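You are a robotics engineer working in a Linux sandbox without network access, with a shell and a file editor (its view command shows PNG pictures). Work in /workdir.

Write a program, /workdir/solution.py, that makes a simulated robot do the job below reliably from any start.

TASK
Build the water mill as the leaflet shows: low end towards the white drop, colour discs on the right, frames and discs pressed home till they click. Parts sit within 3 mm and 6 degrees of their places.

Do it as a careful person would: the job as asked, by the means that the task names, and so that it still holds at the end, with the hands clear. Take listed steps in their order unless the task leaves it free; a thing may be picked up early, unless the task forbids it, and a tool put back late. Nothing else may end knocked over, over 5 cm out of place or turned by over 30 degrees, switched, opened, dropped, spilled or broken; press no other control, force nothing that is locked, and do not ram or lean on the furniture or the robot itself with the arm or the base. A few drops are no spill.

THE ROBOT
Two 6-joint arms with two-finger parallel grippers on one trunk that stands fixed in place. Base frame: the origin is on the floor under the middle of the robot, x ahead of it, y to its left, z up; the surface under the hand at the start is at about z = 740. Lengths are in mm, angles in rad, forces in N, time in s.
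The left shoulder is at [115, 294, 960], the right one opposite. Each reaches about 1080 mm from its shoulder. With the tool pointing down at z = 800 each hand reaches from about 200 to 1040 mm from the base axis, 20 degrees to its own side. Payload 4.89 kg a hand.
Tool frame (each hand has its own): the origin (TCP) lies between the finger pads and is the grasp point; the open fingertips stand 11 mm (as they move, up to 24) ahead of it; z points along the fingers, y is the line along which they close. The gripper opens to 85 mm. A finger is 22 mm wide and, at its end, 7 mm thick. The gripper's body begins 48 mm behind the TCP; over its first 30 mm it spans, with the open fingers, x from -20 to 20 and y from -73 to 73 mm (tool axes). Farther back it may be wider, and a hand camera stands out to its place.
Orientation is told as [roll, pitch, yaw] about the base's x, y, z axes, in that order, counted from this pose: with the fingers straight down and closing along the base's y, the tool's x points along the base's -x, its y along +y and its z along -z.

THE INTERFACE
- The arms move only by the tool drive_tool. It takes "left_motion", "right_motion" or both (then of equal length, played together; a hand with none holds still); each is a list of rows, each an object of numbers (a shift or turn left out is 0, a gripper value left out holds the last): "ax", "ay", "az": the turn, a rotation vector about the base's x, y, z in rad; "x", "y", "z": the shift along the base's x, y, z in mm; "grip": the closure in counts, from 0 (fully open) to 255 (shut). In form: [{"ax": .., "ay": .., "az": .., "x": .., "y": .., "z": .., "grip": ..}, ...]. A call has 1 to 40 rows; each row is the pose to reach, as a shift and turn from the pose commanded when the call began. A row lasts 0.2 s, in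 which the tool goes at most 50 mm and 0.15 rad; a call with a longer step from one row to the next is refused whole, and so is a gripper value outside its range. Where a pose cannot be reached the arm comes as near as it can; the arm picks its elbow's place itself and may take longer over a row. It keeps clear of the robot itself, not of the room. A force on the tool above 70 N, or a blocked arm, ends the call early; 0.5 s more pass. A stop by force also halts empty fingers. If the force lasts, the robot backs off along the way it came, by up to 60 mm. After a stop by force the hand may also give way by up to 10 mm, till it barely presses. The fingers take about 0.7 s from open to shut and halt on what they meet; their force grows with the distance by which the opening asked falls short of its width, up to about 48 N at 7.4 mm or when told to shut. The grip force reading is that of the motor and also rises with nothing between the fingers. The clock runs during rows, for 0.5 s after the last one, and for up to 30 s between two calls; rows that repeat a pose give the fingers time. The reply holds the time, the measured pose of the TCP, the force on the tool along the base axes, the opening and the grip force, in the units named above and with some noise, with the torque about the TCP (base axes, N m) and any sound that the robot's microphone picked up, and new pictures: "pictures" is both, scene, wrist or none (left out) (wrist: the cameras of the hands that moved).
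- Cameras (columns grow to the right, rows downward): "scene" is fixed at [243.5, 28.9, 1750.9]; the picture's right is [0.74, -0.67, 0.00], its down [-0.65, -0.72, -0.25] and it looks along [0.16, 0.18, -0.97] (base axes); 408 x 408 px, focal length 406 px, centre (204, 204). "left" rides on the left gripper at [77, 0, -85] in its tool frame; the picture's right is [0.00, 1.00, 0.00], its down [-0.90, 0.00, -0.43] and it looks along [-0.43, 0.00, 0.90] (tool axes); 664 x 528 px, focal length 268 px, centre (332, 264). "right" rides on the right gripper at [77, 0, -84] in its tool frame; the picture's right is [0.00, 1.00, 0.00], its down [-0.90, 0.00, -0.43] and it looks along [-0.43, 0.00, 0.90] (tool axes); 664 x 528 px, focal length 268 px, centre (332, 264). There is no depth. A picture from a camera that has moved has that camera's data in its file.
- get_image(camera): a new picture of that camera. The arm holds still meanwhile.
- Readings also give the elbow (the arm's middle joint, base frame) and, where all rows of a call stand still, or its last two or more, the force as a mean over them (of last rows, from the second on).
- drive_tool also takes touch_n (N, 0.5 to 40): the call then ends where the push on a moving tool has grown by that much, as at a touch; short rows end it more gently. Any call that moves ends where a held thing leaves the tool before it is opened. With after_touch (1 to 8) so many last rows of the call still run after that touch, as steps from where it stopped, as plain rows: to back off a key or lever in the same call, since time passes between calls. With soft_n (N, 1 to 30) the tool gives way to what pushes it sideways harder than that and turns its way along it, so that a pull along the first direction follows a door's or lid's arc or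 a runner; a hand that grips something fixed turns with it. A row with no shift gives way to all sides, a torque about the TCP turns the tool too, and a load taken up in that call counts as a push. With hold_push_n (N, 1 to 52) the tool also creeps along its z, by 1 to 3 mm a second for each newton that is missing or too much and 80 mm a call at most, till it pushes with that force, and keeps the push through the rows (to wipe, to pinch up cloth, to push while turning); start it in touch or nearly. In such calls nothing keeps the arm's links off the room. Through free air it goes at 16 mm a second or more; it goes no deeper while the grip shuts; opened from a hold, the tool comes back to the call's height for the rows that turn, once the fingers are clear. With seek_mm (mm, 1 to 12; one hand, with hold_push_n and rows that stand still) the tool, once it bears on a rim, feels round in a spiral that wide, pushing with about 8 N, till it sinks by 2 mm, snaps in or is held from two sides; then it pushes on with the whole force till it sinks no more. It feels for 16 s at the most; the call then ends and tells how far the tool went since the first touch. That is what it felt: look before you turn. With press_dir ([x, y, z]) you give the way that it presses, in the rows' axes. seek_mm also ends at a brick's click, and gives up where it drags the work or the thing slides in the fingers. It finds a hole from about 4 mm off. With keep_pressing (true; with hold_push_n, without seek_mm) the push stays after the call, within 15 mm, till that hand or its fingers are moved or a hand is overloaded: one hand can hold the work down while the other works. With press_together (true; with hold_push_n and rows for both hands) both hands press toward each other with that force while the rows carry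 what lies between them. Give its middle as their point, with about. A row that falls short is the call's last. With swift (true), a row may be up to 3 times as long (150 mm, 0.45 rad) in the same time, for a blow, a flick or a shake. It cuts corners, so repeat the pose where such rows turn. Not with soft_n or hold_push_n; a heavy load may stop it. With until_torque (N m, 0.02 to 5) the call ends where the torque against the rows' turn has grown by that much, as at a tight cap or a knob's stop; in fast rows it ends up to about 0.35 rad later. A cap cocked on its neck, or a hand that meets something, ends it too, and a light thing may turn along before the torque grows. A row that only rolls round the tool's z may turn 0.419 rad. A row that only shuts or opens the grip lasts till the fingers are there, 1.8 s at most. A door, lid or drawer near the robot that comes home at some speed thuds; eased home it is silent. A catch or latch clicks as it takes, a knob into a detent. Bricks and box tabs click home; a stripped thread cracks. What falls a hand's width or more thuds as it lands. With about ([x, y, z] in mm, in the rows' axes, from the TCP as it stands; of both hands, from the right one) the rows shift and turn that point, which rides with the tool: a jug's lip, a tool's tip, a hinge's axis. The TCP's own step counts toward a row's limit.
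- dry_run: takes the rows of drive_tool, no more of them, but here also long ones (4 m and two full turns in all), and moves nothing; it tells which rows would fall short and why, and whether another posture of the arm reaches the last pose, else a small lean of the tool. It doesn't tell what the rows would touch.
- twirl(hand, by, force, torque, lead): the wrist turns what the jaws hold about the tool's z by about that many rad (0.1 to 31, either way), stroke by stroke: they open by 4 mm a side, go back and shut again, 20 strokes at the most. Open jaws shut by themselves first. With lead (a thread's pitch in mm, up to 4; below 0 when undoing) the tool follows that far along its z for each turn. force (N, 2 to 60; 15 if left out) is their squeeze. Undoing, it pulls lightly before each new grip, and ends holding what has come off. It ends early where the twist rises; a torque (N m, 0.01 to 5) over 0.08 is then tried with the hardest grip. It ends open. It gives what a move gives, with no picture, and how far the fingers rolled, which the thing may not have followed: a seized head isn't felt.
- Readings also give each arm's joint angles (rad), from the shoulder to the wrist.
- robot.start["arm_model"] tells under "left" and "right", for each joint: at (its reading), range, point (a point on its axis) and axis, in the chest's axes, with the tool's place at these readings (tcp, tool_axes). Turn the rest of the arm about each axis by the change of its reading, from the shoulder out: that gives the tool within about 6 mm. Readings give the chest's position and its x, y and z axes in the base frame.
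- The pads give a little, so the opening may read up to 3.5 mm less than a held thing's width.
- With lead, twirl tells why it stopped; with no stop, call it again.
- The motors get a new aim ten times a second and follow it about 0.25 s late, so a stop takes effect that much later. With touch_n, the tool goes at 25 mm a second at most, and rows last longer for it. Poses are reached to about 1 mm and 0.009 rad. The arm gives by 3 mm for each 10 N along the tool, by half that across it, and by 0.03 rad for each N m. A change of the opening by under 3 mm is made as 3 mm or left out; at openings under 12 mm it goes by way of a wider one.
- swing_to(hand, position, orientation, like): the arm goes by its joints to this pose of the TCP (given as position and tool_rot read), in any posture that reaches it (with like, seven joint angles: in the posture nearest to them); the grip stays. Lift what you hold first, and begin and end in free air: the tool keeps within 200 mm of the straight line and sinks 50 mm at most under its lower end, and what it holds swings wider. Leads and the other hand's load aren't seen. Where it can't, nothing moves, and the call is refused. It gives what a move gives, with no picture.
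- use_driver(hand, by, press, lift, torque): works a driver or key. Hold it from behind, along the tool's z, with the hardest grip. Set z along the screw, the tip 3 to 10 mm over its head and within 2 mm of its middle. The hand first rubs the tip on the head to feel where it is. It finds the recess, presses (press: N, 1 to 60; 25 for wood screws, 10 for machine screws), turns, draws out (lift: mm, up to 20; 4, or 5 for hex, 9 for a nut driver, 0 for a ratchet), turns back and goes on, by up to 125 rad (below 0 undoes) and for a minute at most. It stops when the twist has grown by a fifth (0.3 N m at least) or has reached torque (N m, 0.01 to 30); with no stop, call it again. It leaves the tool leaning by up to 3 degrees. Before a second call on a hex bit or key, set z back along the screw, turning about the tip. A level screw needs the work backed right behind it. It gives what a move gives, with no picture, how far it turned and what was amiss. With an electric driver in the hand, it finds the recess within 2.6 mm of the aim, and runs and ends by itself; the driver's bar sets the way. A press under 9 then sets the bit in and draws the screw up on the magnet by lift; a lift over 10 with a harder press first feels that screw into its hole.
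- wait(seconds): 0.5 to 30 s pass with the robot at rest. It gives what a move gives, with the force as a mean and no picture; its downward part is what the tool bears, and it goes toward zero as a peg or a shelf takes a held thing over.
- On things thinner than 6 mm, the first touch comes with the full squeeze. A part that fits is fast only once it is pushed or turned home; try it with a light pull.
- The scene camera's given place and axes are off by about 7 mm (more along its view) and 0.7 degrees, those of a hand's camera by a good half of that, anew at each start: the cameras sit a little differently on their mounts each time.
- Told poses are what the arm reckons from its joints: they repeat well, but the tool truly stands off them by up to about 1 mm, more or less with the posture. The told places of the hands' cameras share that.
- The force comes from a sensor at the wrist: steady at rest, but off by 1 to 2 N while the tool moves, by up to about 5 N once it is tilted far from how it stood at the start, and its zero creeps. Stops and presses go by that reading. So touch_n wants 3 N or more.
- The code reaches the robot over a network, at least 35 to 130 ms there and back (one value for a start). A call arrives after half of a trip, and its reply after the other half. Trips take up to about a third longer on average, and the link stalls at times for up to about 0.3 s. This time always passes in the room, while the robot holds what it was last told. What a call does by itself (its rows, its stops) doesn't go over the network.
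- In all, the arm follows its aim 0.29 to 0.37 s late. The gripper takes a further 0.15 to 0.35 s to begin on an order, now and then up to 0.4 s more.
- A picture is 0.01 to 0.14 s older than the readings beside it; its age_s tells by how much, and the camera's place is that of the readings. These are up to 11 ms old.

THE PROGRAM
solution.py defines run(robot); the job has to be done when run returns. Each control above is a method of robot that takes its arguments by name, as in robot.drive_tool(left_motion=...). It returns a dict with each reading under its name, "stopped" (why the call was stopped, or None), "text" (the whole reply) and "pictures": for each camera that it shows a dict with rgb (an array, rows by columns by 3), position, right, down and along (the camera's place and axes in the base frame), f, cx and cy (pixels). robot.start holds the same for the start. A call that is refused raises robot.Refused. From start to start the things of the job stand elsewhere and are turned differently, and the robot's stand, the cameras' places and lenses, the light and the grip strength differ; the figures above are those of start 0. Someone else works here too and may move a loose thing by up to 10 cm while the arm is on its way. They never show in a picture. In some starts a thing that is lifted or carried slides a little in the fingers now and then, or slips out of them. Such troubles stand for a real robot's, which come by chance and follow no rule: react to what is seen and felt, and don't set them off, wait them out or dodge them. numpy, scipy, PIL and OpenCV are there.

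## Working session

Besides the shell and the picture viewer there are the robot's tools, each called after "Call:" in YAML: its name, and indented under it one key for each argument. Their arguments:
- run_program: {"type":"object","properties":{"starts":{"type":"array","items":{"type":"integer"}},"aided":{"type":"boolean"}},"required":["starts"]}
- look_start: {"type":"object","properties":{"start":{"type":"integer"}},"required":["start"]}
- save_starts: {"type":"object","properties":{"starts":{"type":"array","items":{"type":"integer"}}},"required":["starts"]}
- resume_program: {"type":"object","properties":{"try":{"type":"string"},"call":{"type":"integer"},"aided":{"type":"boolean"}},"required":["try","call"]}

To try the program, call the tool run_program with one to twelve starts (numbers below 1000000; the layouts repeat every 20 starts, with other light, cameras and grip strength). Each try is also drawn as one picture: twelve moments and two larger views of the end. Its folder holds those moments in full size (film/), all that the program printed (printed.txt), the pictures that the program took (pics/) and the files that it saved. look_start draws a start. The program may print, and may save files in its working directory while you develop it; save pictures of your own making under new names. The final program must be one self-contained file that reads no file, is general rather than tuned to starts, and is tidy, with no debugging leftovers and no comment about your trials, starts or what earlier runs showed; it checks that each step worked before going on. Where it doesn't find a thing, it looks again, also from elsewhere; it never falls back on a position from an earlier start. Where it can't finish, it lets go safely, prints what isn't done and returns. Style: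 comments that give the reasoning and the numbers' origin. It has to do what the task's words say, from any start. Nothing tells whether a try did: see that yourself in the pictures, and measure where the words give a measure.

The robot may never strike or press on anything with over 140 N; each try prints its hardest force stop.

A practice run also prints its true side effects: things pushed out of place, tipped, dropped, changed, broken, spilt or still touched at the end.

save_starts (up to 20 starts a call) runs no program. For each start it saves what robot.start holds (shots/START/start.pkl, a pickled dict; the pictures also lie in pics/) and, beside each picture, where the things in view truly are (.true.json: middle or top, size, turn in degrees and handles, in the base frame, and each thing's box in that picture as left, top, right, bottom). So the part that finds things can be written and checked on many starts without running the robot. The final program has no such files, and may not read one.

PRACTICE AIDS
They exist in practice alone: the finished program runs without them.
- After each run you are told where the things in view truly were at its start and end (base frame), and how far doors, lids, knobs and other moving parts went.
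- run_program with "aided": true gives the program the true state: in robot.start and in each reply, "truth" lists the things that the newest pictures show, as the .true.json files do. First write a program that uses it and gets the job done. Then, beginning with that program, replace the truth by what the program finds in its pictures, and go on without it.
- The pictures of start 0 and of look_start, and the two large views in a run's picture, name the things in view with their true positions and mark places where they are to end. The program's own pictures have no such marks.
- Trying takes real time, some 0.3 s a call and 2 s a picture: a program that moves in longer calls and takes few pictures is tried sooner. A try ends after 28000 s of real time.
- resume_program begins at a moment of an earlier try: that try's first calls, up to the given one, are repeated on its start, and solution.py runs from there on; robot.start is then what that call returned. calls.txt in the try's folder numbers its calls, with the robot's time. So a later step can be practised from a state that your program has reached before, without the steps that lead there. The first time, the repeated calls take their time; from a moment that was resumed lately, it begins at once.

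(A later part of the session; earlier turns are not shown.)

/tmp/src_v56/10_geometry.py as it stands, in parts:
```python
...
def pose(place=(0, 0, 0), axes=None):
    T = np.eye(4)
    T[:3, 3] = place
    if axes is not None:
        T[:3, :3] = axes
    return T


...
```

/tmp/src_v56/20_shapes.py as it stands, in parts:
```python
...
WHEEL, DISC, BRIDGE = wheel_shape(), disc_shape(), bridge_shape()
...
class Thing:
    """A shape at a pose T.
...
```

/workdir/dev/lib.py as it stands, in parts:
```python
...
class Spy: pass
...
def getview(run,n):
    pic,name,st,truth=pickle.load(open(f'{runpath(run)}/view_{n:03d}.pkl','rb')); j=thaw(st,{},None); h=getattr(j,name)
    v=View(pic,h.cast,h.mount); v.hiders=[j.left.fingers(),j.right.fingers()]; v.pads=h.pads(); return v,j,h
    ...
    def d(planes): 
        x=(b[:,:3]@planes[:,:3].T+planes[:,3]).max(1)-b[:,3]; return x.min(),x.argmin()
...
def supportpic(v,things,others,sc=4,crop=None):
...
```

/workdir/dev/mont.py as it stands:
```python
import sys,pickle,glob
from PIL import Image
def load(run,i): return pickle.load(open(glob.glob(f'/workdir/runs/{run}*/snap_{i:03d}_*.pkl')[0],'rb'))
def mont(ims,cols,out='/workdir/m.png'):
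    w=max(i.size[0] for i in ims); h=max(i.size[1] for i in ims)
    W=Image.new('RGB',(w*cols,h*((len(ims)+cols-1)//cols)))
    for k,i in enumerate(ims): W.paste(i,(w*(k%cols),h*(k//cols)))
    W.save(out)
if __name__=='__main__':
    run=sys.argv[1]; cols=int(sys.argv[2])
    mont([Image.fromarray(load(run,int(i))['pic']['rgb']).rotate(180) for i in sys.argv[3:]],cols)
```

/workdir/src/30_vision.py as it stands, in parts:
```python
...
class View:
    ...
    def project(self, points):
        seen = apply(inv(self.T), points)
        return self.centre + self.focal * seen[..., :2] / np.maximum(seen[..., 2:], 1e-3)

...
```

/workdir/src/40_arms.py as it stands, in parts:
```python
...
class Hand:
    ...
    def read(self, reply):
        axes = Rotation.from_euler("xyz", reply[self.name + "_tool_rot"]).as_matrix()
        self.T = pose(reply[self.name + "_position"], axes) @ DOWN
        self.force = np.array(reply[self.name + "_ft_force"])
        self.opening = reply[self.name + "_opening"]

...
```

```bash
cd /workdir && awk '/^#207 /{f=1} f{print} /^#320 /{exit}' runs/057_start104/log.txt | grep -v "search tray\|fit basin\|fit wheel\|fit bridge\|fit hopper\|fit strainer" | cut -c1-150 | head -120
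```

```text
#207 t335.9 l 1r {'seconds': 1} p[548.3, 253.0, 981.1] F[-1.6, 1.4, 2.4] M[-0.41, -0.16, -0.16] o51.4  
Setback: injected.
#209 t338.1 l 7r  p[463.4, 156.9, 1110.5] F[-1.0, -1.7, -0.2] M[0.24, -0.16, 0.05] o51.4  
#210 t339.8 l 2r g0  p[463.5, 156.9, 1110.4] F[-1.2, -1.8, -0.5] M[0.24, -0.2, 0.04] o85.0  
#211 look left
#213 t342.0 l 6r  p[474.5, 53.5, 1072.2] F[-0.5, -2.2, -1.1] M[0.28, -0.12, 0.09] o85.0  
#214 look left
#216 t346.3 l 17r  p[570.8, 188.5, 1052.0] F[-1.6, 0.4, 1.2] M[-0.13, -0.23, -0.07] o85.0  
#217 look left
#219 t352.8 l 15r  p[465.1, 422.3, 888.8] F[-1.8, -1.7, 0.3] M[0.22, -0.26, 0.05] o85.0  
#220 look left
#222 t356.9 l 15r  p[500.0, 427.8, 893.6] F[-1.9, 0.7, 1.3] M[-0.18, -0.25, -0.09] o85.0  
#223 look left
#225 t359.0 l 6r  p[520.7, 436.0, 893.5] F[-0.1, 0.9, 1.1] M[-0.17, -0.07, 0.02] o85.0  
#226 look left
   search disc []
   RECOGNISED disc 3 views near [500. 460. 752.] [510.3 430.6 761.2] [-179.67    0.36   -0.35]
== checkpoint 226 after call 226
===== upper disc cpu 44
   TAKE disc [510.3 430.6 761.2] [-179.67    0.36   -0.35] None
#228 t366.7 l 2r g63  p[520.7, 436.0, 893.6] F[-0.2, 0.6, 1.1] M[-0.14, -0.07, 0.01] o64.4  
#229 t371.4 l 20r g63  p[513.4, 428.7, 839.0] F[-2.0, 1.2, 2.0] M[-0.31, -0.25, -0.17] o64.4  
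#230 t374.1 l 10r g63  p[509.3, 425.1, 814.0] F[-2.0, 0.6, 2.5] M[-0.33, -0.14, -0.19] o64.4  
#231 look left
   fit disc sup 0.96 n 48 dx [0.45 1.14 0.01] [-0.01 -0.    0.  ] -> [510.4 429.4 760.8] [-179.68    0.37   -0.35]
#232 t375.4 l 2r  p[509.0, 423.6, 803.8] F[-2.4, 0.4, 2.5] M[-0.31, -0.19, -0.22] o64.4  
#233 t377.4 l 7r {'touch_n': 8} p[509.5, 423.9, 768.9] F[-2.1, 0.2, 2.2] M[-0.25, -0.18, -0.2] o64.4  
#234 t379.7 l 2r g255  p[509.3, 423.9, 769.0] F[-2.3, 0.5, 2.5] M[-0.3, -0.21, -0.24] o47.6  
   TAKE disc [510.4 429.4 760.8] [-179.68    0.37   -0.35] lean in part 135 dir [ 0.18 -0.68  0.71] world [ 0.18  0.69 -0.7 ] w48.0
#235 t381.4 l 5r  p[509.1, 424.0, 793.9] F[-2.3, 0.6, 2.2] M[-0.32, -0.19, -0.24] o47.6  
#236 look left
   fit disc sup 0.86 n 36 dx [-2.05  0.45  2.23] [-0.18  2.84 -0.08] -> [510.8 429.9 783. ] [-176.99   -0.54   -0.44]
#237 t382.7 l 2r  p[499.7, 424.1, 797.0] F[-2.5, 0.3, 1.8] M[-0.25, -0.23, -0.24] o47.6  
#239 t388.3 l 20r  p[498.2, 87.3, 971.3] F[2.1, -3.9, -1.7] M[0.3, 0.2, -0.12] o47.6  
#240 t390.6 l 8r  p[497.9, -30.7, 1032.6] F[4.1, -5.7, -1.6] M[0.1, 0.22, -0.54] o47.6  
#241 look left
   fit disc sup 0.84 n 31 dx [-0.45  0.39  2.04] [-0.17  0.94 -0.08] -> [ 499.9  -42.3 1023.9] [-151.31   20.74 -175.12]
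#243 t394.5 r 14r g159  p[498.1, -88.6, 1038.9] F[-7.1, -7.7, -5.2] M[1.24, -0.58, -0.78] o31.8  
#244 t395.5 r 2r  p[499.0, -79.9, 1034.1] F[-7.3, -8.0, -5.0] M[1.22, -0.59, -0.82] o31.8  
#245 t397.6 r 7r {'touch_n': 8} p[502.3, -48.6, 1018.7] F[-6.7, -7.9, -5.6] M[1.28, -0.59, -0.73] o31.8  
#246 t399.3 r 2r g255  p[501.4, -47.5, 1020.1] F[-10.0, -4.7, -1.6] M[1.41, -0.6, -0.88] o16.1  
   TAKE disc [ 499.9  -42.3 1023.9] [-151.31   20.74 -175.12] lean in part 90 dir [0. 1. 0.] world [ 0.09  0.89 -0.45] w16.0
#247 t402.1 l 2r g75  p[499.2, -32.8, 1029.0] F[3.9, -6.1, -1.1] M[0.18, 0.21, -0.5] o59.8  
#248 t403.8 l 5r  p[495.4, 10.7, 1049.8] F[4.2, -6.0, -1.1] M[0.17, 0.2, -0.53] o59.8  
#250 t407.3 l 13r  p[289.6, 379.9, 1119.9] F[0.3, -1.0, -0.2] M[0.14, 0.03, -0.02] o59.8  
#252 t411.4 r 15r  p[501.3, -47.3, 1017.7] F[-8.5, -7.8, -6.0] M[1.25, -0.68, -0.89] o16.1  
#254 t414.5 l 11r  p[468.5, -50.8, 1163.6] F[-1.0, -2.2, 0.0] M[0.29, -0.15, 0.11] o59.8  
#255 t416.1 l 2r g0  p[468.5, -50.7, 1163.7] F[-1.5, -2.3, 0.1] M[0.29, -0.23, 0.1] o84.7  
#256 look left
#258 t419.4 l 12r  p[503.2, -78.8, 1163.8] F[-1.0, 0.3, 1.2] M[-0.11, -0.15, -0.05] o84.7  
#259 look left
   fit disc sup 0.36 n 74 dx [-1.64  1.32 -0.37] [-0.31 -0.   -0.47] -> [ 495.1  -45.4 1013.1] [-29.79  39.36 -30.63]
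   search disc []
   search disc []
   search disc []
   search disc []
   search disc []
   search disc []
   search disc []
   search disc []
   search disc []
   search disc []
   fit disc sup 0.34 n 73 dx [-1.67  1.26 -0.43] [-0.27 -0.   -0.46] -> [ 495.1  -45.4 1013.2] [-29.75  39.37 -30.64]
Setback: the disc is not where it was.
#261 t423.9 l 13r  p[289.6, 379.6, 1119.7] F[0.3, -0.7, 0.3] M[0.12, 0.03, 0.0] o84.7  
#263 t430.5 r 20r  p[470.1, -24.3, 1078.0] F[-1.7, -3.6, -2.6] M[0.51, 0.06, -0.41] o16.1  
#264 t435.2 r 20r  p[530.7, -15.3, 795.1] F[-0.2, -0.5, 0.8] M[0.06, -0.13, -0.02] o16.1  
#265 t439.6 r 20r {'touch_n': 4} p[530.8, -15.4, 771.5] F[-0.5, -0.2, 1.3] M[0.05, -0.09, 0.03] o16.1 stopped in row 19 (right hand): the force on the
#266 t441.1 r 2r g165  p[530.8, -15.4, 771.5] F[-0.2, 0.0, 0.9] M[0.03, -0.11, 0.07] o30.1  
#267 t442.7 r 5r  p[531.1, -15.2, 816.2] F[0.1, -0.6, -0.4] M[0.07, 0.06, -0.06] o30.1  
#269 t447.4 r 17r  p[289.6, -379.4, 1119.5] F[0.0, -0.5, -0.7] M[0.09, 0.0, -0.01] o30.1  
#271 t449.6 l 7r  p[466.2, 154.8, 1107.9] F[-1.0, -2.3, -0.5] M[0.32, -0.18, 0.08] o84.7  
#272 look left
#274 t451.7 l 6r  p[476.9, 52.8, 1070.7] F[-0.5, -2.0, -0.3] M[0.28, -0.09, 0.06] o84.7  
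#275 look left
#277 t456.0 l 17r  p[572.7, 187.5, 1050.9] F[-1.3, 0.0, 0.8] M[-0.06, -0.19, -0.06] o84.7  
#278 look left
#280 t461.6 l 12r  p[496.4, -22.6, 911.9] F[-1.4, -2.0, 0.8] M[0.26, -0.18, 0.1] o84.7  
#281 look left
#283 t464.9 l 12r  p[528.9, -49.8, 911.9] F[-1.5, 0.6, 1.3] M[-0.17, -0.21, -0.06] o84.7  
#284 look left
#286 t469.8 l 20r  p[512.5, 10.3, 911.9] F[0.5, -2.9, -1.5] M[0.31, 0.0, 0.04] o84.7  
#287 t470.7 l 1r  p[512.5, 10.3, 912.0] F[0.7, -2.9, -1.2] M[0.32, 0.03, 0.03] o84.7  
#288 look left
   search disc []
   RECOGNISED disc 3 views near [529. -18. 770.] [524.   -6.3 769.4] [93.81 -0.4   3.26]
== checkpoint 288 after call 288
===== upper disc cpu 58
   TAKE disc [524.   -6.3 769.4] [93.81 -0.4   3.26] None
#290 t477.4 l 2r g159  p[512.5, 10.3, 912.0] F[0.4, -2.7, -1.2] M[0.31, -0.01, 0.04] o31.5  
#291 t481.3 l 16r g159  p[540.9, -17.6, 832.3] F[-0.3, -0.5, 0.3] M[0.07, -0.06, 0.0] o31.5  
#292 look left
   fit disc sup 0.41 n 59 dx [ 1.15  0.41 -0.  ] [-0.   -0.    0.05] -> [523.7  -7.4 769.5] [93.78 -0.39  3.21]
Setback: the disc is not where it was.
#294 t486.4 l 20r  p[475.9, 133.0, 1072.5] F[-0.1, -1.8, -0.2] M[0.23, -0.05, 0.05] o31.5  
#295 t487.8 l 4r  p[466.5, 155.7, 1108.4] F[-1.2, -2.0, -0.5] M[0.27, -0.2, 0.04] o31.5  
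#296 t489.7 l 2r g0  p[466.4, 155.7, 1108.4] F[-0.7, -2.0, -0.1] M[0.28, -0.12, 0.04] o84.7  
#297 look left
#299 t491.9 l 6r  p[476.3, 52.7, 1070.5] F[-0.2, -1.9, -0.4] M[0.27, -0.05, 0.07] o84.7  
#300 look left
#302 t496.2 l 17r  p[572.6, 188.2, 1050.6] F[-1.0, 0.1, 0.7] M[-0.08, -0.15, -0.04] o84.7  
#303 look left
#305 t503.4 l 12r  p[492.3, -19.9, 910.2] F[-1.1, -2.3, -0.2] M[0.3, -0.18, 0.12] o84.7  
#306 look left
#308 t506.7 l 12r  p[524.1, -46.8, 910.5] F[-1.2, 0.5, 0.5] M[-0.1, -0.16, -0.05] o84.7  
#309 look left
#311 t511.6 l 20r  p[508.6, 13.6, 911.1] F[0.8, -2.8, -1.0] M[0.34, 0.05, 0.03] o84.7  
#312 t512.5 l 1r  p[508.5, 13.6, 911.0] F[0.9, -2.7, -0.6] M[0.34, 0.07, 0.02] o84.7  
#313 look left
   search disc []
   RECOGNISED disc 3 views near [525. -14. 769.] [524.2  -6.5 769.5] [93.24  0.03  2.9 ]
== checkpoint 313 after call 313
===== upper disc cpu 69
   TAKE disc [524.2  -6.5 769.5] [93.24  0.03  2.9 ] None
#315 t520.4 l 2r g159  p[508.5, 13.6, 911.0] F[0.6, -2.7, -1.2] M[0.3, 0.03, 0.03] o32.5  
#316 t524.3 l 16r g159  p[541.0, -17.2, 832.1] F[-0.1, -0.6, 0.3] M[0.08, -0.04, 0.0] o32.5  
#317 look left
   fit disc sup 0.46 n 59 dx [ 1.08  0.18 -0.  ] [-0.    0.    0.05] -> [524.1  -7.6 769.5] [93.21  0.03  2.85]
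Setback: the disc is not where it was.
#319 t529.4 l 20r  p[476.1, 134.0, 1072.7] F[-0.9, -2.1, -0.6] M[0.31, -0.18, 0.03] o32.5  
```

```bash
cd /workdir && cat > /tmp/i.py <<'EOF'
exec(open('dev/lib.py').read())
ims=[]
for n in (56,61):
    v,j,h=getview('57_100',n); ims.append(supportpic(v,[j.basin],j.things,1))
v,j,h=getview('57_100',45); ims.append(supportpic(v,[j.basin],j.things,1))
for n in (259,288,292):
    v,j,h=getview('57_104',n); d=[t for t in j.things if t.shape is DISC and t not in j.mill] or [Thing(DISC,pose((524,-6.3,769.4),Rotation.from_euler('xyz',(93.81,-.4,3.26),True).as_matrix()))]
    c=v.size-1-v.project(d[0].middle); c=c.astype(int); ims.append(supportpic(v,d,j.things,4,(c[0]-83,c[1]-66,c[0]+83,c[1]+66)))
W=Image.new('RGB',(664*3,528*2))
for k,im in enumerate(ims): W.paste(im,(k%3*664,k//3*528))
W.save('m.png')
EOF
python3 /tmp/i.py; grep -n "fit basin" runs/057_start100/log.txt | head -12; sed -n '/^#97 /,/===== lower wheel/p' runs/057_start100/log.txt | grep "fit basin\|=====\|Setback" | head -20
```

```text
11:   fit basin sup 0.89 n 2336 dx [ 0.65 -0.42 -2.34] [-0.08  0.27  0.54] -> [510.6 165.6 737.7] [-0.08  0.27 -0.51]
50:   fit basin sup 0.82 n 422 dx [ 0.99 -1.04 -1.79] [-0.25 -0.03 -0.23] -> [511.6 164.6 738.2] [-0.25 -0.03 -0.74]
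54:   fit basin sup 0.91 n 379 dx [-0.33  0.31 -1.85] [-0.26 -0.1   0.  ] -> [511.3 164.9 738.1] [-0.26 -0.1  -0.74]
59:   fit basin sup 0.91 n 392 dx [ 0.41  0.19 -1.83] [-0.22 -0.06  0.06] -> [511.7 165.1 738.2] [-0.22 -0.06 -0.68]
64:   fit basin sup 0.86 n 385 dx [ 0.52 -0.06 -1.92] [-0.28 -0.01  0.12] -> [512.2 165.  738.1] [-0.28 -0.01 -0.56]
77:   fit basin sup 0.87 n 623 dx [-0.32 -2.06 -1.35] [ 0.17 -0.03  0.22] -> [511.9 163.  738.6] [ 0.17 -0.03 -0.34]
92:   fit basin sup 0.42 n 96 dx [ 2.8   0.76 -0.36] [-0.17 -0.06  0.08] -> [514.7 163.7 739.6] [-0.17 -0.06 -0.26]
96:   fit basin sup 0.41 n 78 dx [ 1.99  0.37 -0.92] [-0.22 -0.13 -0.39] -> [513.8 163.3 739.1] [-0.22 -0.14 -0.73]
101:   fit basin sup 0.41 n 94 dx [ 1.29 -1.68 -0.45] [-0.15 -0.13 -1.61] -> [513.1 161.3 739.5] [-0.15 -0.13 -1.95]
105:   fit basin sup 0.37 n 81 dx [ 2.09  0.35 -0.92] [-0.1  -0.05 -0.7 ] -> [513.9 163.3 739.1] [-0.1  -0.05 -1.04]
110:   fit basin sup 0.54 n 99 dx [-0.62 -1.98 -0.98] [-0.23 -0.12 -0.68] -> [511.2 161.  739. ] [-0.23 -0.12 -1.02]
114:   fit basin sup 0.51 n 95 dx [ 0.05 -0.33 -0.89] [-0.27 -0.24  0.25] -> [511.9 162.6 739.1] [-0.27 -0.24 -0.09]
Setback: the second frame does not go into its place.
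   fit basin sup 0.86 n 1986 dx [ 2.43  8.   -2.67] [0.17 0.3  3.87] -> [510.8 164.5 737.3] [0.18 0.29 0.07]
===== second frame cpu 27
   fit basin sup 0.49 n 77 dx [ 1.82 -2.19 -0.32] [-0.14 -0.05  0.36] -> [512.7 162.3 739.7] [-0.14 -0.05  0.43]
   fit basin sup 0.38 n 104 dx [ 1.89 -2.36 -0.62] [-0.16 -0.07  0.09] -> [512.7 162.1 739.4] [-0.16 -0.07  0.15]
   fit basin sup 0.49 n 110 dx [ 0.66 -1.78 -0.85] [-0.11 -0.06 -0.54] -> [511.5 162.7 739.2] [-0.11 -0.06 -0.48]
   fit basin sup 0.64 n 104 dx [ 0.41 -6.18 -0.26] [-0.02 -0.01 -1.76] -> [511.2 158.3 739.7] [-0.02 -0.01 -1.7 ]
   fit basin sup 0.49 n 101 dx [-0.43 -2.36 -1.16] [-0.2  -0.13 -0.72] -> [510.4 162.1 738.8] [-0.2  -0.14 -0.65]
   fit basin sup 0.48 n 86 dx [ 1.85 -2.66 -0.04] [-0.03 -0.01 -0.42] -> [512.7 161.9 740. ] [-0.03 -0.01 -0.35]
===== second frame cpu 29
   fit basin sup 0.89 n 637 dx [ 0.94 -2.72 -1.45] [-0.06 -0.06 -0.15] -> [511.8 161.8 738.5] [-0.06 -0.06 -0.09]
===== lower wheel cpu 30
```

View /workdir/m.png

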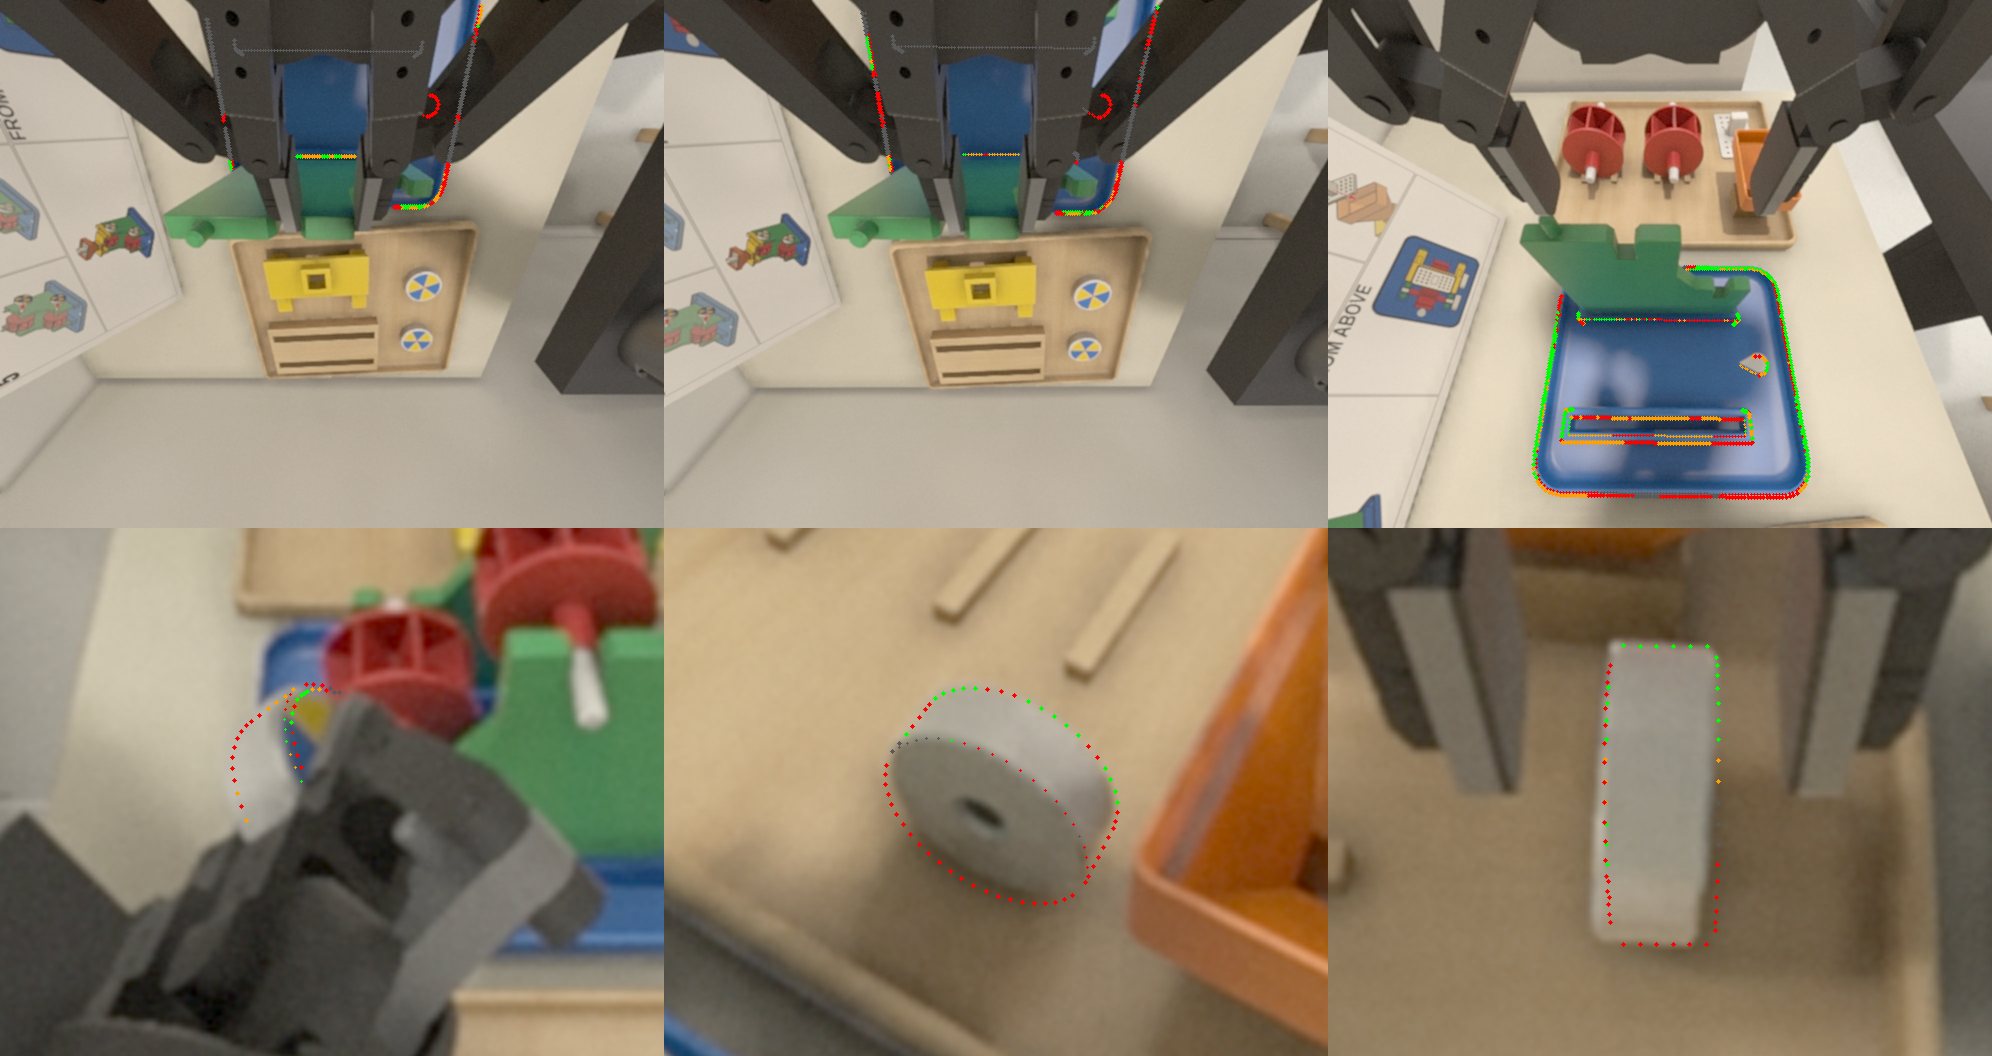

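```bash
cd /workdir && ls && wc -l src/* && cat src/50_bench.py
```

```text
all.txt
dev
m.png
m1.png
pics
runs
shots
solution.py
src
start0
   120 src/10_geometry.py
   248 src/20_shapes.py
   463 src/30_vision.py
   417 src/40_arms.py
   458 src/50_bench.py
   153 src/55_grips.py
   458 src/60_job.py
  2317 total
# ----------------------------------------------------------------- the bench

# The height of each part's origin where it is laid out (in the rack, on the
# chocks, in the socket or on the tray), and the headings that look different.
LAID_OUT = {FRAME: (TABLE + 9, range(0, 360, 6)), FRAME_PAIR: (TABLE + 9, range(0, 360, 6)),
            WHEEL: (TABLE + 47, range(0, 360, 12)), DISC: (TRAY_FLOOR, [0]),
            BRIDGE: (TRAY_FLOOR, range(0, 360, 12)), HOPPER: (TABLE + 8, range(0, 180, 12)),
            STRAINER: (TRAY_FLOOR, range(0, 180, 12))}
STANDS = {FRAME_PAIR: RACK, WHEEL: CHOCKS, HOPPER: SOCKET}
PARTS = (FRAME, FRAME, WHEEL, WHEEL, BRIDGE, HOPPER, DISC, DISC, STRAINER)
# How far off its place a part may sit in the mill, as (mm, degrees). The task allows 3 and 6. A frame or a
# disc that is yet to be pressed need only have entered: its slot is 17 mm deep, its bore 13. A wheel that
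# has entered its notches drops home by itself.
SEATED, ENTERED = (2.8, 5), {FRAME: (6, 6), WHEEL: (6, 6), DISC: (10, 20)}
SHEET_SLOPE = unit((193, 0, 265))       # up the leaflet
# Sights of (heading, elevation, distance) at the table to the left (1) and right (-1) of the basin.
SIGHTS = {-1: [(-35, 60, 430), (-15, 55, 430), (0, 50, 430), (-35, 60, 500)],
          1: [(90, 55, 420), (75, 55, 420), (60, 55, 420), (75, 55, 500)]}


def block(x0=-3000, x1=3000, y0=-3000, y1=3000, z0=0, z1=3000):
    return faces(box(x0, x1, y0, y1, z0, z1))


def sheet(x, y, towards=0.0):
    """The plane of a leaflet whose foot passes through a place; it leans back towards a heading."""
    normal = spun("z", towards)[:3, :3] @ np.cross(SHEET_SLOPE, (0, 1, 0))
    return np.r_[normal, -normal @ (x, y, TABLE)]


def righted(shape, T):
    """The same pose; for a round part, the one of its like poses that is turned most as it was laid out."""
    if shape.axis is None:
        return T
    return max((T @ spun("xyz"[shape.axis], angle) for angle in range(360)),
               key=lambda T: T[0, 0] if shape is DISC else T[2, 2])


class Bench(Rig):
    """Finds the things on the table and keeps track of them."""

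    def __init__(self, robot):
        super().__init__(robot)
        self.basin, self.trays, self.walls = None, {}, []
        self.searched = []      # each (shape, point) that was examined in vain
        # The left wall is not nearer than the arm reaches out at the start.
        balls = self.left.balls(self.left.T, leeway=LEEWAY)
        self.wall = (balls[:, 1] + balls[:, 3]).max() if balls is not None else 0.0

    def loose(self, *shapes):
        return [t for t in self.things if t.shape in shapes and t not in (*self.mill, self.left.load)]

    def missing(self):
        """The shapes of the parts whose places are not known."""
        shapes = list(PARTS)
        for thing in self.things:
            if thing.shape in shapes:
                shapes.remove(thing.shape)
        return shapes

    def furnish(self, leaflet_plane=()):
        """Sets the room's blocks from the places of the basin and the trays.

        The table stands along a wall on the left, with a kitchen counter and its oven on the right and
        the leaflet at the back. Basin and trays stand in a row, 267 mm apart and 215 mm behind the
        table's edge, each give or take 55 mm in x and 25 mm in y. The blocks are drawn at the nearest
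        that this allows. Until a tray is found, a high block covers where it and its parts may be.
        """
        x, y = self.basin.place[:2]
        row = np.array([(x, y)] + [tray.place[:2] - (0, 267 * side) for side, tray in self.trays.items()])
        edge, left, right = row[:, 0].max() - 270, row[:, 1].max() - 25, row[:, 1].min() + 25
        self.walls = [block(y0=max(self.wall + 5, left + 440)), block(x0=edge + 695),
                      block(x0=edge + 50, y1=right - 447, z1=912), block(x0=edge + 225, y1=right - 516, z1=1180)]
        # The leaflet, 420 mm wide, is at least 25 mm behind what stands in front of it.
        for side, y0, y1, depth in ((0, -140, 140, 140), (1, 140, 330, 180), (-1, -330, -140, 180)):
            foot = (self.trays[side].place[0] if side in self.trays else x - 70 * abs(side)) + depth
            self.walls.append(np.vstack([block(y0=y + y0, y1=y + y1), sheet(foot, y), *leaflet_plane]))
        unknown = {1: block(x0=x - 230, y0=y + 150, z1=TABLE + 190), -1: block(x0=x - 230, y1=y - 120, z1=TABLE + 90)}
        self.room = [block(z1=TABLE), *self.walls] + [unknown[side] for side in unknown if side not in self.trays]

    def find_leaflet(self, views):
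        """A list with the leaflet's plane, moved 12 mm nearer for safety; an empty one if it does not show.

        Its foot is the line behind the basin at which the table's beige changes to the paper's bluer white.
        """
        x, y = self.basin.place[:2]
        lines = list(itertools.product(x + np.arange(130, 380, 3), np.arange(-14, 15, 1.5)))
        feet = np.array([shift(at, y, TABLE) @ spun("z", towards) for at, towards in lines])
        strip = np.array([(0, along, 0) for along in range(-100, 101, 5)])
        paper, table = (np.vstack([strip + k * way for k in (4, 8, 12)]) @ feet[:, :3, :3].transpose(0, 2, 1)
                        + feet[:, None, :3, 3] for way in (SHEET_SLOPE, np.array([-1, 0, 0])))
        contrast = 0
        for view in views:
            image = cv2.GaussianBlur(view.image, (0, 0), 1)
            other = view.masks["hiding"] + view.masks["blue"] + view.masks["wood"]
            blue = np.where(other > 0, np.nan, image[..., 2] / (image.sum(2) + 1))
            change = np.clip(view.read(blue, paper, np.nan) - view.read(blue, table, np.nan), -0.03, 0.03)
            contrast = contrast + np.nan_to_num(change).mean(1) / len(views)
        at, towards = lines[contrast.argmax()]
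        return [sheet(at - 12, y, towards)] if contrast.max() > 0.007 else []     # other lines give 0.004

    def on_table(self, points, beyond=0.0):
        """Which points are at most some way inside the walls, the counter and the leaflet."""
        return np.all([(points @ planes[:, :3].T + planes[:, 3]).max(-1) > -beyond for planes in self.walls], axis=0)

    def park(self, hand):
        """Takes a hand out of the other's way, to beside the trunk."""
        for x, y, z in ((290, 380, 1120), (330, 300, 1150), (350, 220, 1200), (400, 150, 1250)):
            T = shift(x, -y * hand.side, z) @ DOWN
            if gap(hand.T, T)[0] < 10 or self.travel(hand, T):
                return
        raise Trouble(f"the {hand.name} hand has no way back")

    # ---- the first look round

    def spot_basin(self):
        """Roughly where the basin is: the largest patch of its blue on the table."""
        poses = poses_around(shift(600, 200, TABLE), 420, range(0, 180, 15), 20)
        pictures = self.robot.start["pictures"]
        self.room = [block(z1=TABLE), block(x0=250, z1=TABLE + 190), block(y0=self.wall + 5)]
        for hand in (None, self.right, self.left):
            if hand:    # it may have hidden the basin
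                self.park(hand)
                pictures = {name: self.robot.get_image(camera=name)["pictures"][name] for name in pictures}
            for name in ("scene", "right", "left"):
                view = View(pictures[name], colour_cast([pictures[name]]))
                for T in best_poses(view, BASIN, poses, 1, 30, least=0.35):
                    return Thing(BASIN, T)
        raise Trouble("the basin is not to be seen")

    def find_mill(self, view):
        """Seeks the basin far round its last place, its -x end at the white drop; tells if it is found."""
        poses = poses_around(levelled(self.basin.T), 150, range(0, 180, 5), 10)
        hiders = [t for t in (self.left.load,) if t]
        found = search(view, BASIN, poses, hiders, count=5, apart=20, sigma=(15, 15, 5, 0.01, 0.01, 0.2))
        if not found or found[0][0] < (0.5 if len(self.mill) == 1 else 0.3):
            return False
        ways = [levelled(found[0][1].T) @ spun("z", half_turn) for half_turn in (0, 180)]
        if self.trays:      # it is only pushed about, not turned round
            T = min(ways, key=lambda T: gap(T, self.basin.T)[1])
        else:
            drop = np.insert(circle(4, 8, (DROP_X, 0)), 2, BASIN_FLOOR, axis=1)
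            white = [view.share("white", apply(T, drop)) for T in ways]
            if max(white) < min(white) + 0.4:
                return False
            T = ways[int(np.argmax(white))]
        T[2, 3] = TABLE
        change = T @ inv(self.basin.T)
        for thing in self.mill:
            thing.T = change @ thing.T
        return True

    def survey(self):
        """Finds the basin, the trays and the parts, and the left camera's true mount."""
        self.basin, self.trays = self.basin or self.spot_basin(), {}
        self.things, self.mill = [self.basin], [self.basin]
        self.furnish()
        self.park(self.right)
        hand = self.left
        for towards in (0, 45, 90):
            view = self.look_at(hand, self.basin.place, [(towards, 68, 340), (towards, 55, 340)])
            if view and self.find_mill(view):
                break
        else:
            raise Trouble("the basin's white drop is not to be seen")
        self.furnish()
        # The trays flank the basin. Seen from four sides, it also shows how the camera sits.
        over_wheels = self.look_aside(-1)
        close = self.look_at(hand, self.basin.middle, [(45, 50, 250), (30, 55, 270), (60, 60, 270)])
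        over_frames = self.look_aside(1)
        views = [v for v in (view, over_wheels, close, over_frames) if v]
        body = Body([self.basin], self.basin.T, (15, 15, 0.4, 0.002, 0.002, 0.1))
        mount = fit(views, [body], reaches=(14, 10, 8, 6, 6, 4, 3, 2, 2), calibrate=True)
        if body.support < 0.7 or not (over_wheels and over_frames):
            raise Trouble("the basin does not show clearly")
        hand.mount = mount
        for view in views:
            view.mount, view.T = mount, view.told @ mount
        self.take_stock(over_frames, 1, (FRAME_PAIR, BRIDGE, DISC, DISC))
        self.take_stock(over_wheels, -1, (HOPPER, WHEEL, WHEEL, STRAINER))
        self.furnish(self.find_leaflet(views))

    def look_aside(self, side):
        return self.look_at(self.left, self.basin.place + [0, 170 * side, 20], SIGHTS[side])

    def take_stock(self, view, side, shapes):
        """Finds the left (1) or right (-1) tray and the parts laid out on it; if need be, from elsewhere."""
        guess = shift(*self.basin.place[:2], TABLE) @ shift(y=265 * side)
        found = search(view, TRAY, poses_around(guess, 120, range(-12, 13, 3), 8), self.things, count=3)
        if not found:
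            raise Trouble("a tray is not to be seen")
        tray = self.trays[side] = found[0][1]
        self.things.append(tray)
        self.furnish()
        unseen = self.find_all(view, shapes, tray.place)
        if unseen:      # they stand somewhere there all the same
            x, y, _ = tray.place
            unknown = block(x - 160, x + 160, y - 140, y + 140, z1=TABLE + 190)
            for view in self.look_round(tray.place + 60 * UP, 330, 2, unknown):
                unseen = self.find_all(view, unseen, tray.place)

    def find_all(self, view, shapes, middle):
        """Seeks parts of some shapes on a tray, then round it; gives the shapes that are not seen."""
        parts, unseen = [], []
        for shape in shapes:
            thing = self.find(view, shape, middle, 150) or self.find(view, shape, middle, 280)
            if thing:
                new = [Thing(FRAME, thing.T @ shift(y=y)) for y in RACK_Y] if shape is FRAME_PAIR else [thing]
                parts += new
                self.things += new + ([Thing(STANDS[shape], thing.T)] if shape in STANDS else [])
            else:
                unseen.append(shape)
        if parts:   # now that it is known what hides what, all fit better
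            fit([view], [resting([t], LAID_OUT[t.shape][0]) for t in parts], self.things, (6, 4, 3, 2))
        return unseen

    def find(self, view, shape, near, radius, instead_of=None, to_beat=0.0):
        """A thing of a shape, standing as it was laid out, that is not yet known."""
        height, headings = LAID_OUT[shape]
        known = [t for t in self.things if t is not instead_of]
        poses = poses_around(shift(near[0], near[1], height), radius, headings, 8 if radius > 60 else 5)
        free = self.on_table(poses[:, :3, 3], 20)
        for twin in (t for t in known if t.shape is shape):
            free &= norm(poses[:, :3, 3] - twin.place, axis=1) > 35
        found = search(view, shape, poses[free], known, count=5) if free.any() else []
        if found and shape is WHEEL:    # only the white axle tells its two ends apart
            ways = np.array([found[0][1].T @ spun("z", half_turn) for half_turn in (0, 180)])
            found = search(view, shape, ways, known, count=2)
        return found[0][1] if found and found[0][0] > max(0.55, to_beat) else None

    # ---- looking again

    def confirm(self, views, thing):
        """Fits a loose thing where it was last seen, and gives its support; 1 if it is hidden."""
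        before = thing.T
        if thing.level:
            body = resting([thing], LAID_OUT[thing.shape][0])
        else:   # its turn, and its distance from a single camera, are better known from several close views
            slack = (3, 3, 3 if len(views) > 1 else 0.05, 0.003, 0.003, 0.003)
            body = Body([thing], pose(thing.middle, views[0].T[:3, :3]), slack)
        fit(views, [body], self.things, (8, 6, 4, 3, 2, 2))
        if body.count <= 30 or body.support < 0.5:
            thing.T = before
        return body.support if body.count > 30 else 1.0

    def refind(self, view, thing):
        """Makes sure of a loose thing's pose just before it is grasped."""
        support = self.confirm([view], thing)
        # A fair fit may still be a wrong one, as when it is off by one row of the strainer's holes.
        found = thing.level and support < 0.85 and self.find(view, thing.shape, thing.place, 30, thing, support)
        if found:
            thing.T = found.T
        elif support < 0.5 and thing is not self.right.load:
            self.forget(thing)
            raise Trouble(f"the {thing.shape.name} is not where it was")

    def fit_mill(self, views, bodies=()):
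        """Fits the mill, along with some bodies; tells whether it is still about where it was."""
        parts = [t for t in self.mill if all(t not in body.things for body in bodies)]
        before, mill = [t.T for t in parts], resting(parts, TABLE)
        fit(views, [*bodies, mill], self.things, (8, 6, 4, 3, 2, 2))
        # Where little of it shows, the two edges of its rim can be mixed up, which makes 2.5 mm.
        if mill.count < 150 or mill.support < 0.4:
            for thing, T in zip(parts, before):
                thing.T = T
        return mill.count < 50 or mill.support > 0.3

    def measure(self, hand, with_mill=True):
        """Fits the held part and the mill in one picture; either may have been shifted.

        Only the left camera's mount is known well, so it also looks at the right hand's load.
        """
        load, others = hand.load, [t for t in self.things if t is not hand.load]
        views = [self.look(hand)] if hand is self.left else self.look_round(load.middle, 240, 2)
        if not views:
            raise Trouble("the hand finds no way to look from")
        for second_try in (False, True):
            before, held, moved = load.T, Body([load], hand.T, IN_HAND), False
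            if with_mill:
                moved = not self.fit_mill(views, [held])
            else:
                fit(views, [held], others, (8, 6, 4, 3, 2, 2))
            slid = held.count > 30 and held.support < (0.4 if second_try else 0.75)
            if slid or held.count <= 30:
                load.T = before
            if not (slid or moved) or second_try:
                break
            if slid:
                self.trace_slide(views[0], hand, held.support + 0.1)
            if moved:
                self.find_mill(views[0])
        hand.carry(load)
        if slid or moved:
            raise Trouble(f"the {load.shape.name if slid else 'mill'} is not where it was")

    def trace_slide(self, view, hand, to_beat):
        """Seeks a load that has slid between the pads: far round by its colour, close by from nine starts."""
        def slid(shifts, turns):
            return np.array([hand.T @ shift(x, 0, z) @ spun("y", angle) @ hand.hold
                             for x, z, angle in itertools.product(shifts, shifts, turns)])

        load, others = hand.load, [t for t in self.things if t is not hand.load]
        round_about_pads = load.shape.axis is not None and abs(hand.hold[1, load.shape.axis]) > 0.9
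        far = slid(range(-21, 22, 3), [0] if round_about_pads else range(-45, 46, 5))
        for poses in (far, *slid((-6, 0, 6), [0])[:, None]):
            for support, found in search(view, load.shape, poses, others, 6, 6, IN_HAND, hand.T)[:1]:
                if support > to_beat:
                    to_beat, load.T = support, found.T

    def misplaced(self, views, thing):
        """Whether some views show that a part of the mill is off its place."""
        goal, (distance, degrees) = inv(self.basin.T) @ thing.T, ENTERED.get(thing.shape, SEATED)
        part = floating(thing, [max(4, 0.7 * distance)] * 3 + [np.radians(degrees) / 2] * 3)
        there = self.fit_mill(views, [part])
        seen, thing.T = Thing(thing.shape, thing.T), self.basin.T @ goal
        if not there:
            raise Trouble("the mill is not where it was")
        off = norm(seen.middle - thing.middle) > distance or gap(seen.T, thing.T)[1] > np.radians(degrees)
        return part.count > 30 and (off or part.support < 0.35)

    def check_seat(self, views, thing):
        """Tells if a part of the mill sits right; before it is given up, it is looked at from close by."""
        if not thing.fast and self.misplaced(views, thing):
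            if self.misplaced(views + self.look_round(thing.middle, 260, 2), thing):
                self.forget(thing)
        return thing in self.mill

    def look_round(self, point, distance, count=3, unknown=None):
        """Views of a point from several sides, as far apart as the arm can get; it keeps off an `unknown` block."""
        views, headings, room = [], [], self.room
        self.room = room if unknown is None else room + [unknown]
        try:
            for towards in (10, 90, -60, 130, 50, -25, 170, -100):
                if len(views) < count and all(abs(towards - other) > 30 for other in headings):
                    sights = [(towards, elevation, distance + more) for more in (0, 70) for elevation in (55, 68, 42)]
                    view = self.look_at(self.left, point, sights)
                    if view:
                        views.append(view)
                        headings.append(towards)
        finally:
            self.room = room
        return views

    def review(self):
        """Looks over the whole table, and hunts for each part that is not where it was."""
        ahead = self.look_at(self.left, self.basin.middle, [(0, 65, 470), (20, 55, 470), (45, 55, 470)])
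        aside = {side: self.look_aside(side) for side in (-1, 1)}
        views = [view for view in (ahead, *aside.values()) if view]
        if not views:
            raise Trouble("the hand finds no way to look from")
        if not self.fit_mill(views) and not any(self.find_mill(view) and self.fit_mill(views) for view in views):
            raise Trouble("the mill is not to be seen")
        for side, view in aside.items():
            if view:
                self.refind_tray(view, self.trays[side])
        # The frames go first, since a fallen one may cover other parts.
        for shape in dict.fromkeys(PARTS):
            for thing in [t for t in self.things if t.shape is shape]:
                if thing in self.mill:
                    self.check_seat(views, thing)
                elif self.confirm(views, thing) < 0.6:
                    self.forget(thing)
            while shape in self.missing() and self.hunt(views, shape):
                pass

    def refind_tray(self, view, tray):
        """Finds a tray again, in case it has been pushed; its stands are fixed to it."""
        others = [t for t in self.things if t is not tray]
        for support, found in search(view, TRAY, poses_around(tray.T, 100, range(-12, 13, 3), 8), others, count=3)[:1]:
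            if support > 0.4 and gap(found.T, tray.T)[0] > 4:
                change = found.T @ inv(tray.T)
                for thing in [t for t in self.things if t.shape in (TRAY, *STANDS.values())
                              and norm(t.place - tray.place) < 170]:
                    thing.T = change @ thing.T

    def hunt(self, views, shape):
        """Looks closely where a part was last, and at the largest stray patches of its colour; tells if it is found."""
        former = [t for t in self.lost if t.shape is shape]
        spots, mill = [], Obstacles([planes for thing in self.mill for planes in thing.blocks()])
        for view in views:
            for area, middle, _ in itertools.islice(blobs(view.stray(shape, self.things, self.basin.place)), 20):
                eye, ray = view.T[:3, 3], view.rays(middle)
                for height in range(0, 280, 30):    # it lies on the table or on the mill
                    point = eye + ray * (TABLE + shape.radius / 2 + height - eye[2]) / min(ray[2], -0.1)
                    size = area / (view.scale_at(point) * shape.radius) ** 2
                    borne = not height or mill.distance(np.array([[*point, 0.7 * shape.radius]])) < 0
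                    if borne and 0.1 < size < 6 and norm(point - self.basin.place) < 520 and self.on_table(point, 40):
                        spots.append((view, min(size, 1.0), point))

        def agreement(point):
            return sum(max((size / (1 + (norm(point - other) / 35) ** 2) for seen_in, size, other in spots
                            if seen_in is view), default=0) for view in views)

        def failures(point):
            return sum(sought is shape and norm(point - other) < 70 for sought, other in self.searched)

        points = [t.middle for t in former] + sorted((point for _, _, point in spots), key=agreement, reverse=True)
        for _ in range(3 + len(former)):
            if not points:
                break
            point = min(points, key=failures)
            if self.examine(shape, point, former):
                if shape not in self.missing():
                    self.lost = [t for t in self.lost if t.shape is not shape]
                    self.searched = [spot for spot in self.searched if spot[0] is not shape]
                return True
            self.searched.append((shape, point))
            points = [other for other in points if norm(point - other) > 70]
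        return False

    def examine(self, shape, point, former):
        """Looks from close by for parts of a shape near a point; tells if it found one.

        `former` are such parts at their last known poses.
        """
        # However the part lies there, it is within this block.
        (x, y, z), r = point, shape.radius
        views = self.look_round(point, 210 + r, 3, block(x - r, x + r, y - r, y + r, z1=z + r + 10))
        found = []
        while shape in self.missing() and (thing := self.recognise(views, shape, point, former)):
            self.things.append(thing)
            found.append(thing)
        if len(found) > 1:      # one may lean on the other
            fit(views, [floating(thing, LYING) for thing in found], self.things)
        return bool(found)

    def recognise(self, views, shape, near, former):
        """A part that some close views show near a point, in whatever pose; or None."""
        patches = [patch for view in views for patch in [Patch(view, shape, self.things, near)] if patch.own.any()]
        if len(patches) < 2:
            return None
        guesses = tumble(patches, shape, near)
        if shape.axis is not None:  # its patch is the same with the ends swapped
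            middle = shift(*shape.patch_points.mean(0) * np.eye(3)[shape.axis])
            guesses += [T @ middle @ spun("x", 180) @ inv(middle) for T in guesses[:3]]
        guesses += [thing.T for thing in (self.find(patches[0].view, shape, near, 60), *former) if thing]
        twins, rated = [t for t in self.things if t.shape is shape], []
        for T in guesses:
            thing = Thing(shape, T, level=False)
            body = floating(thing, LYING)
            fit(views, [body], self.things, (14, 10, 8, 6, 6, 4, 3, 2, 2))
            for view in views:
                view.T = view.told @ view.mount
            likeness = np.mean([patch.likeness(thing) for patch in patches])
            if body.support > 0.45 and likeness > 0.35 and apply(thing.T, shape.skin)[:, 2].min() > TABLE - 4 \
                    and all(norm(thing.middle - twin.middle) > 11 for twin in twins):
                rated.append((body.support + likeness, thing))
        if not rated:
            return None
        thing = max(rated, key=lambda pair: pair[0])[1]
        thing.T = righted(shape, thing.T)
        # If it stands as it was laid out, its height and tilt are known better than the pictures tell.
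        level = shift(*thing.place[:2], LAID_OUT[shape][0]) @ spun("z", heading(thing.T))
        if norm(apply(level, shape.corners) - apply(thing.T, shape.corners), axis=1).max() < 3:
            thing.T, thing.level = level, True
        return thing
```

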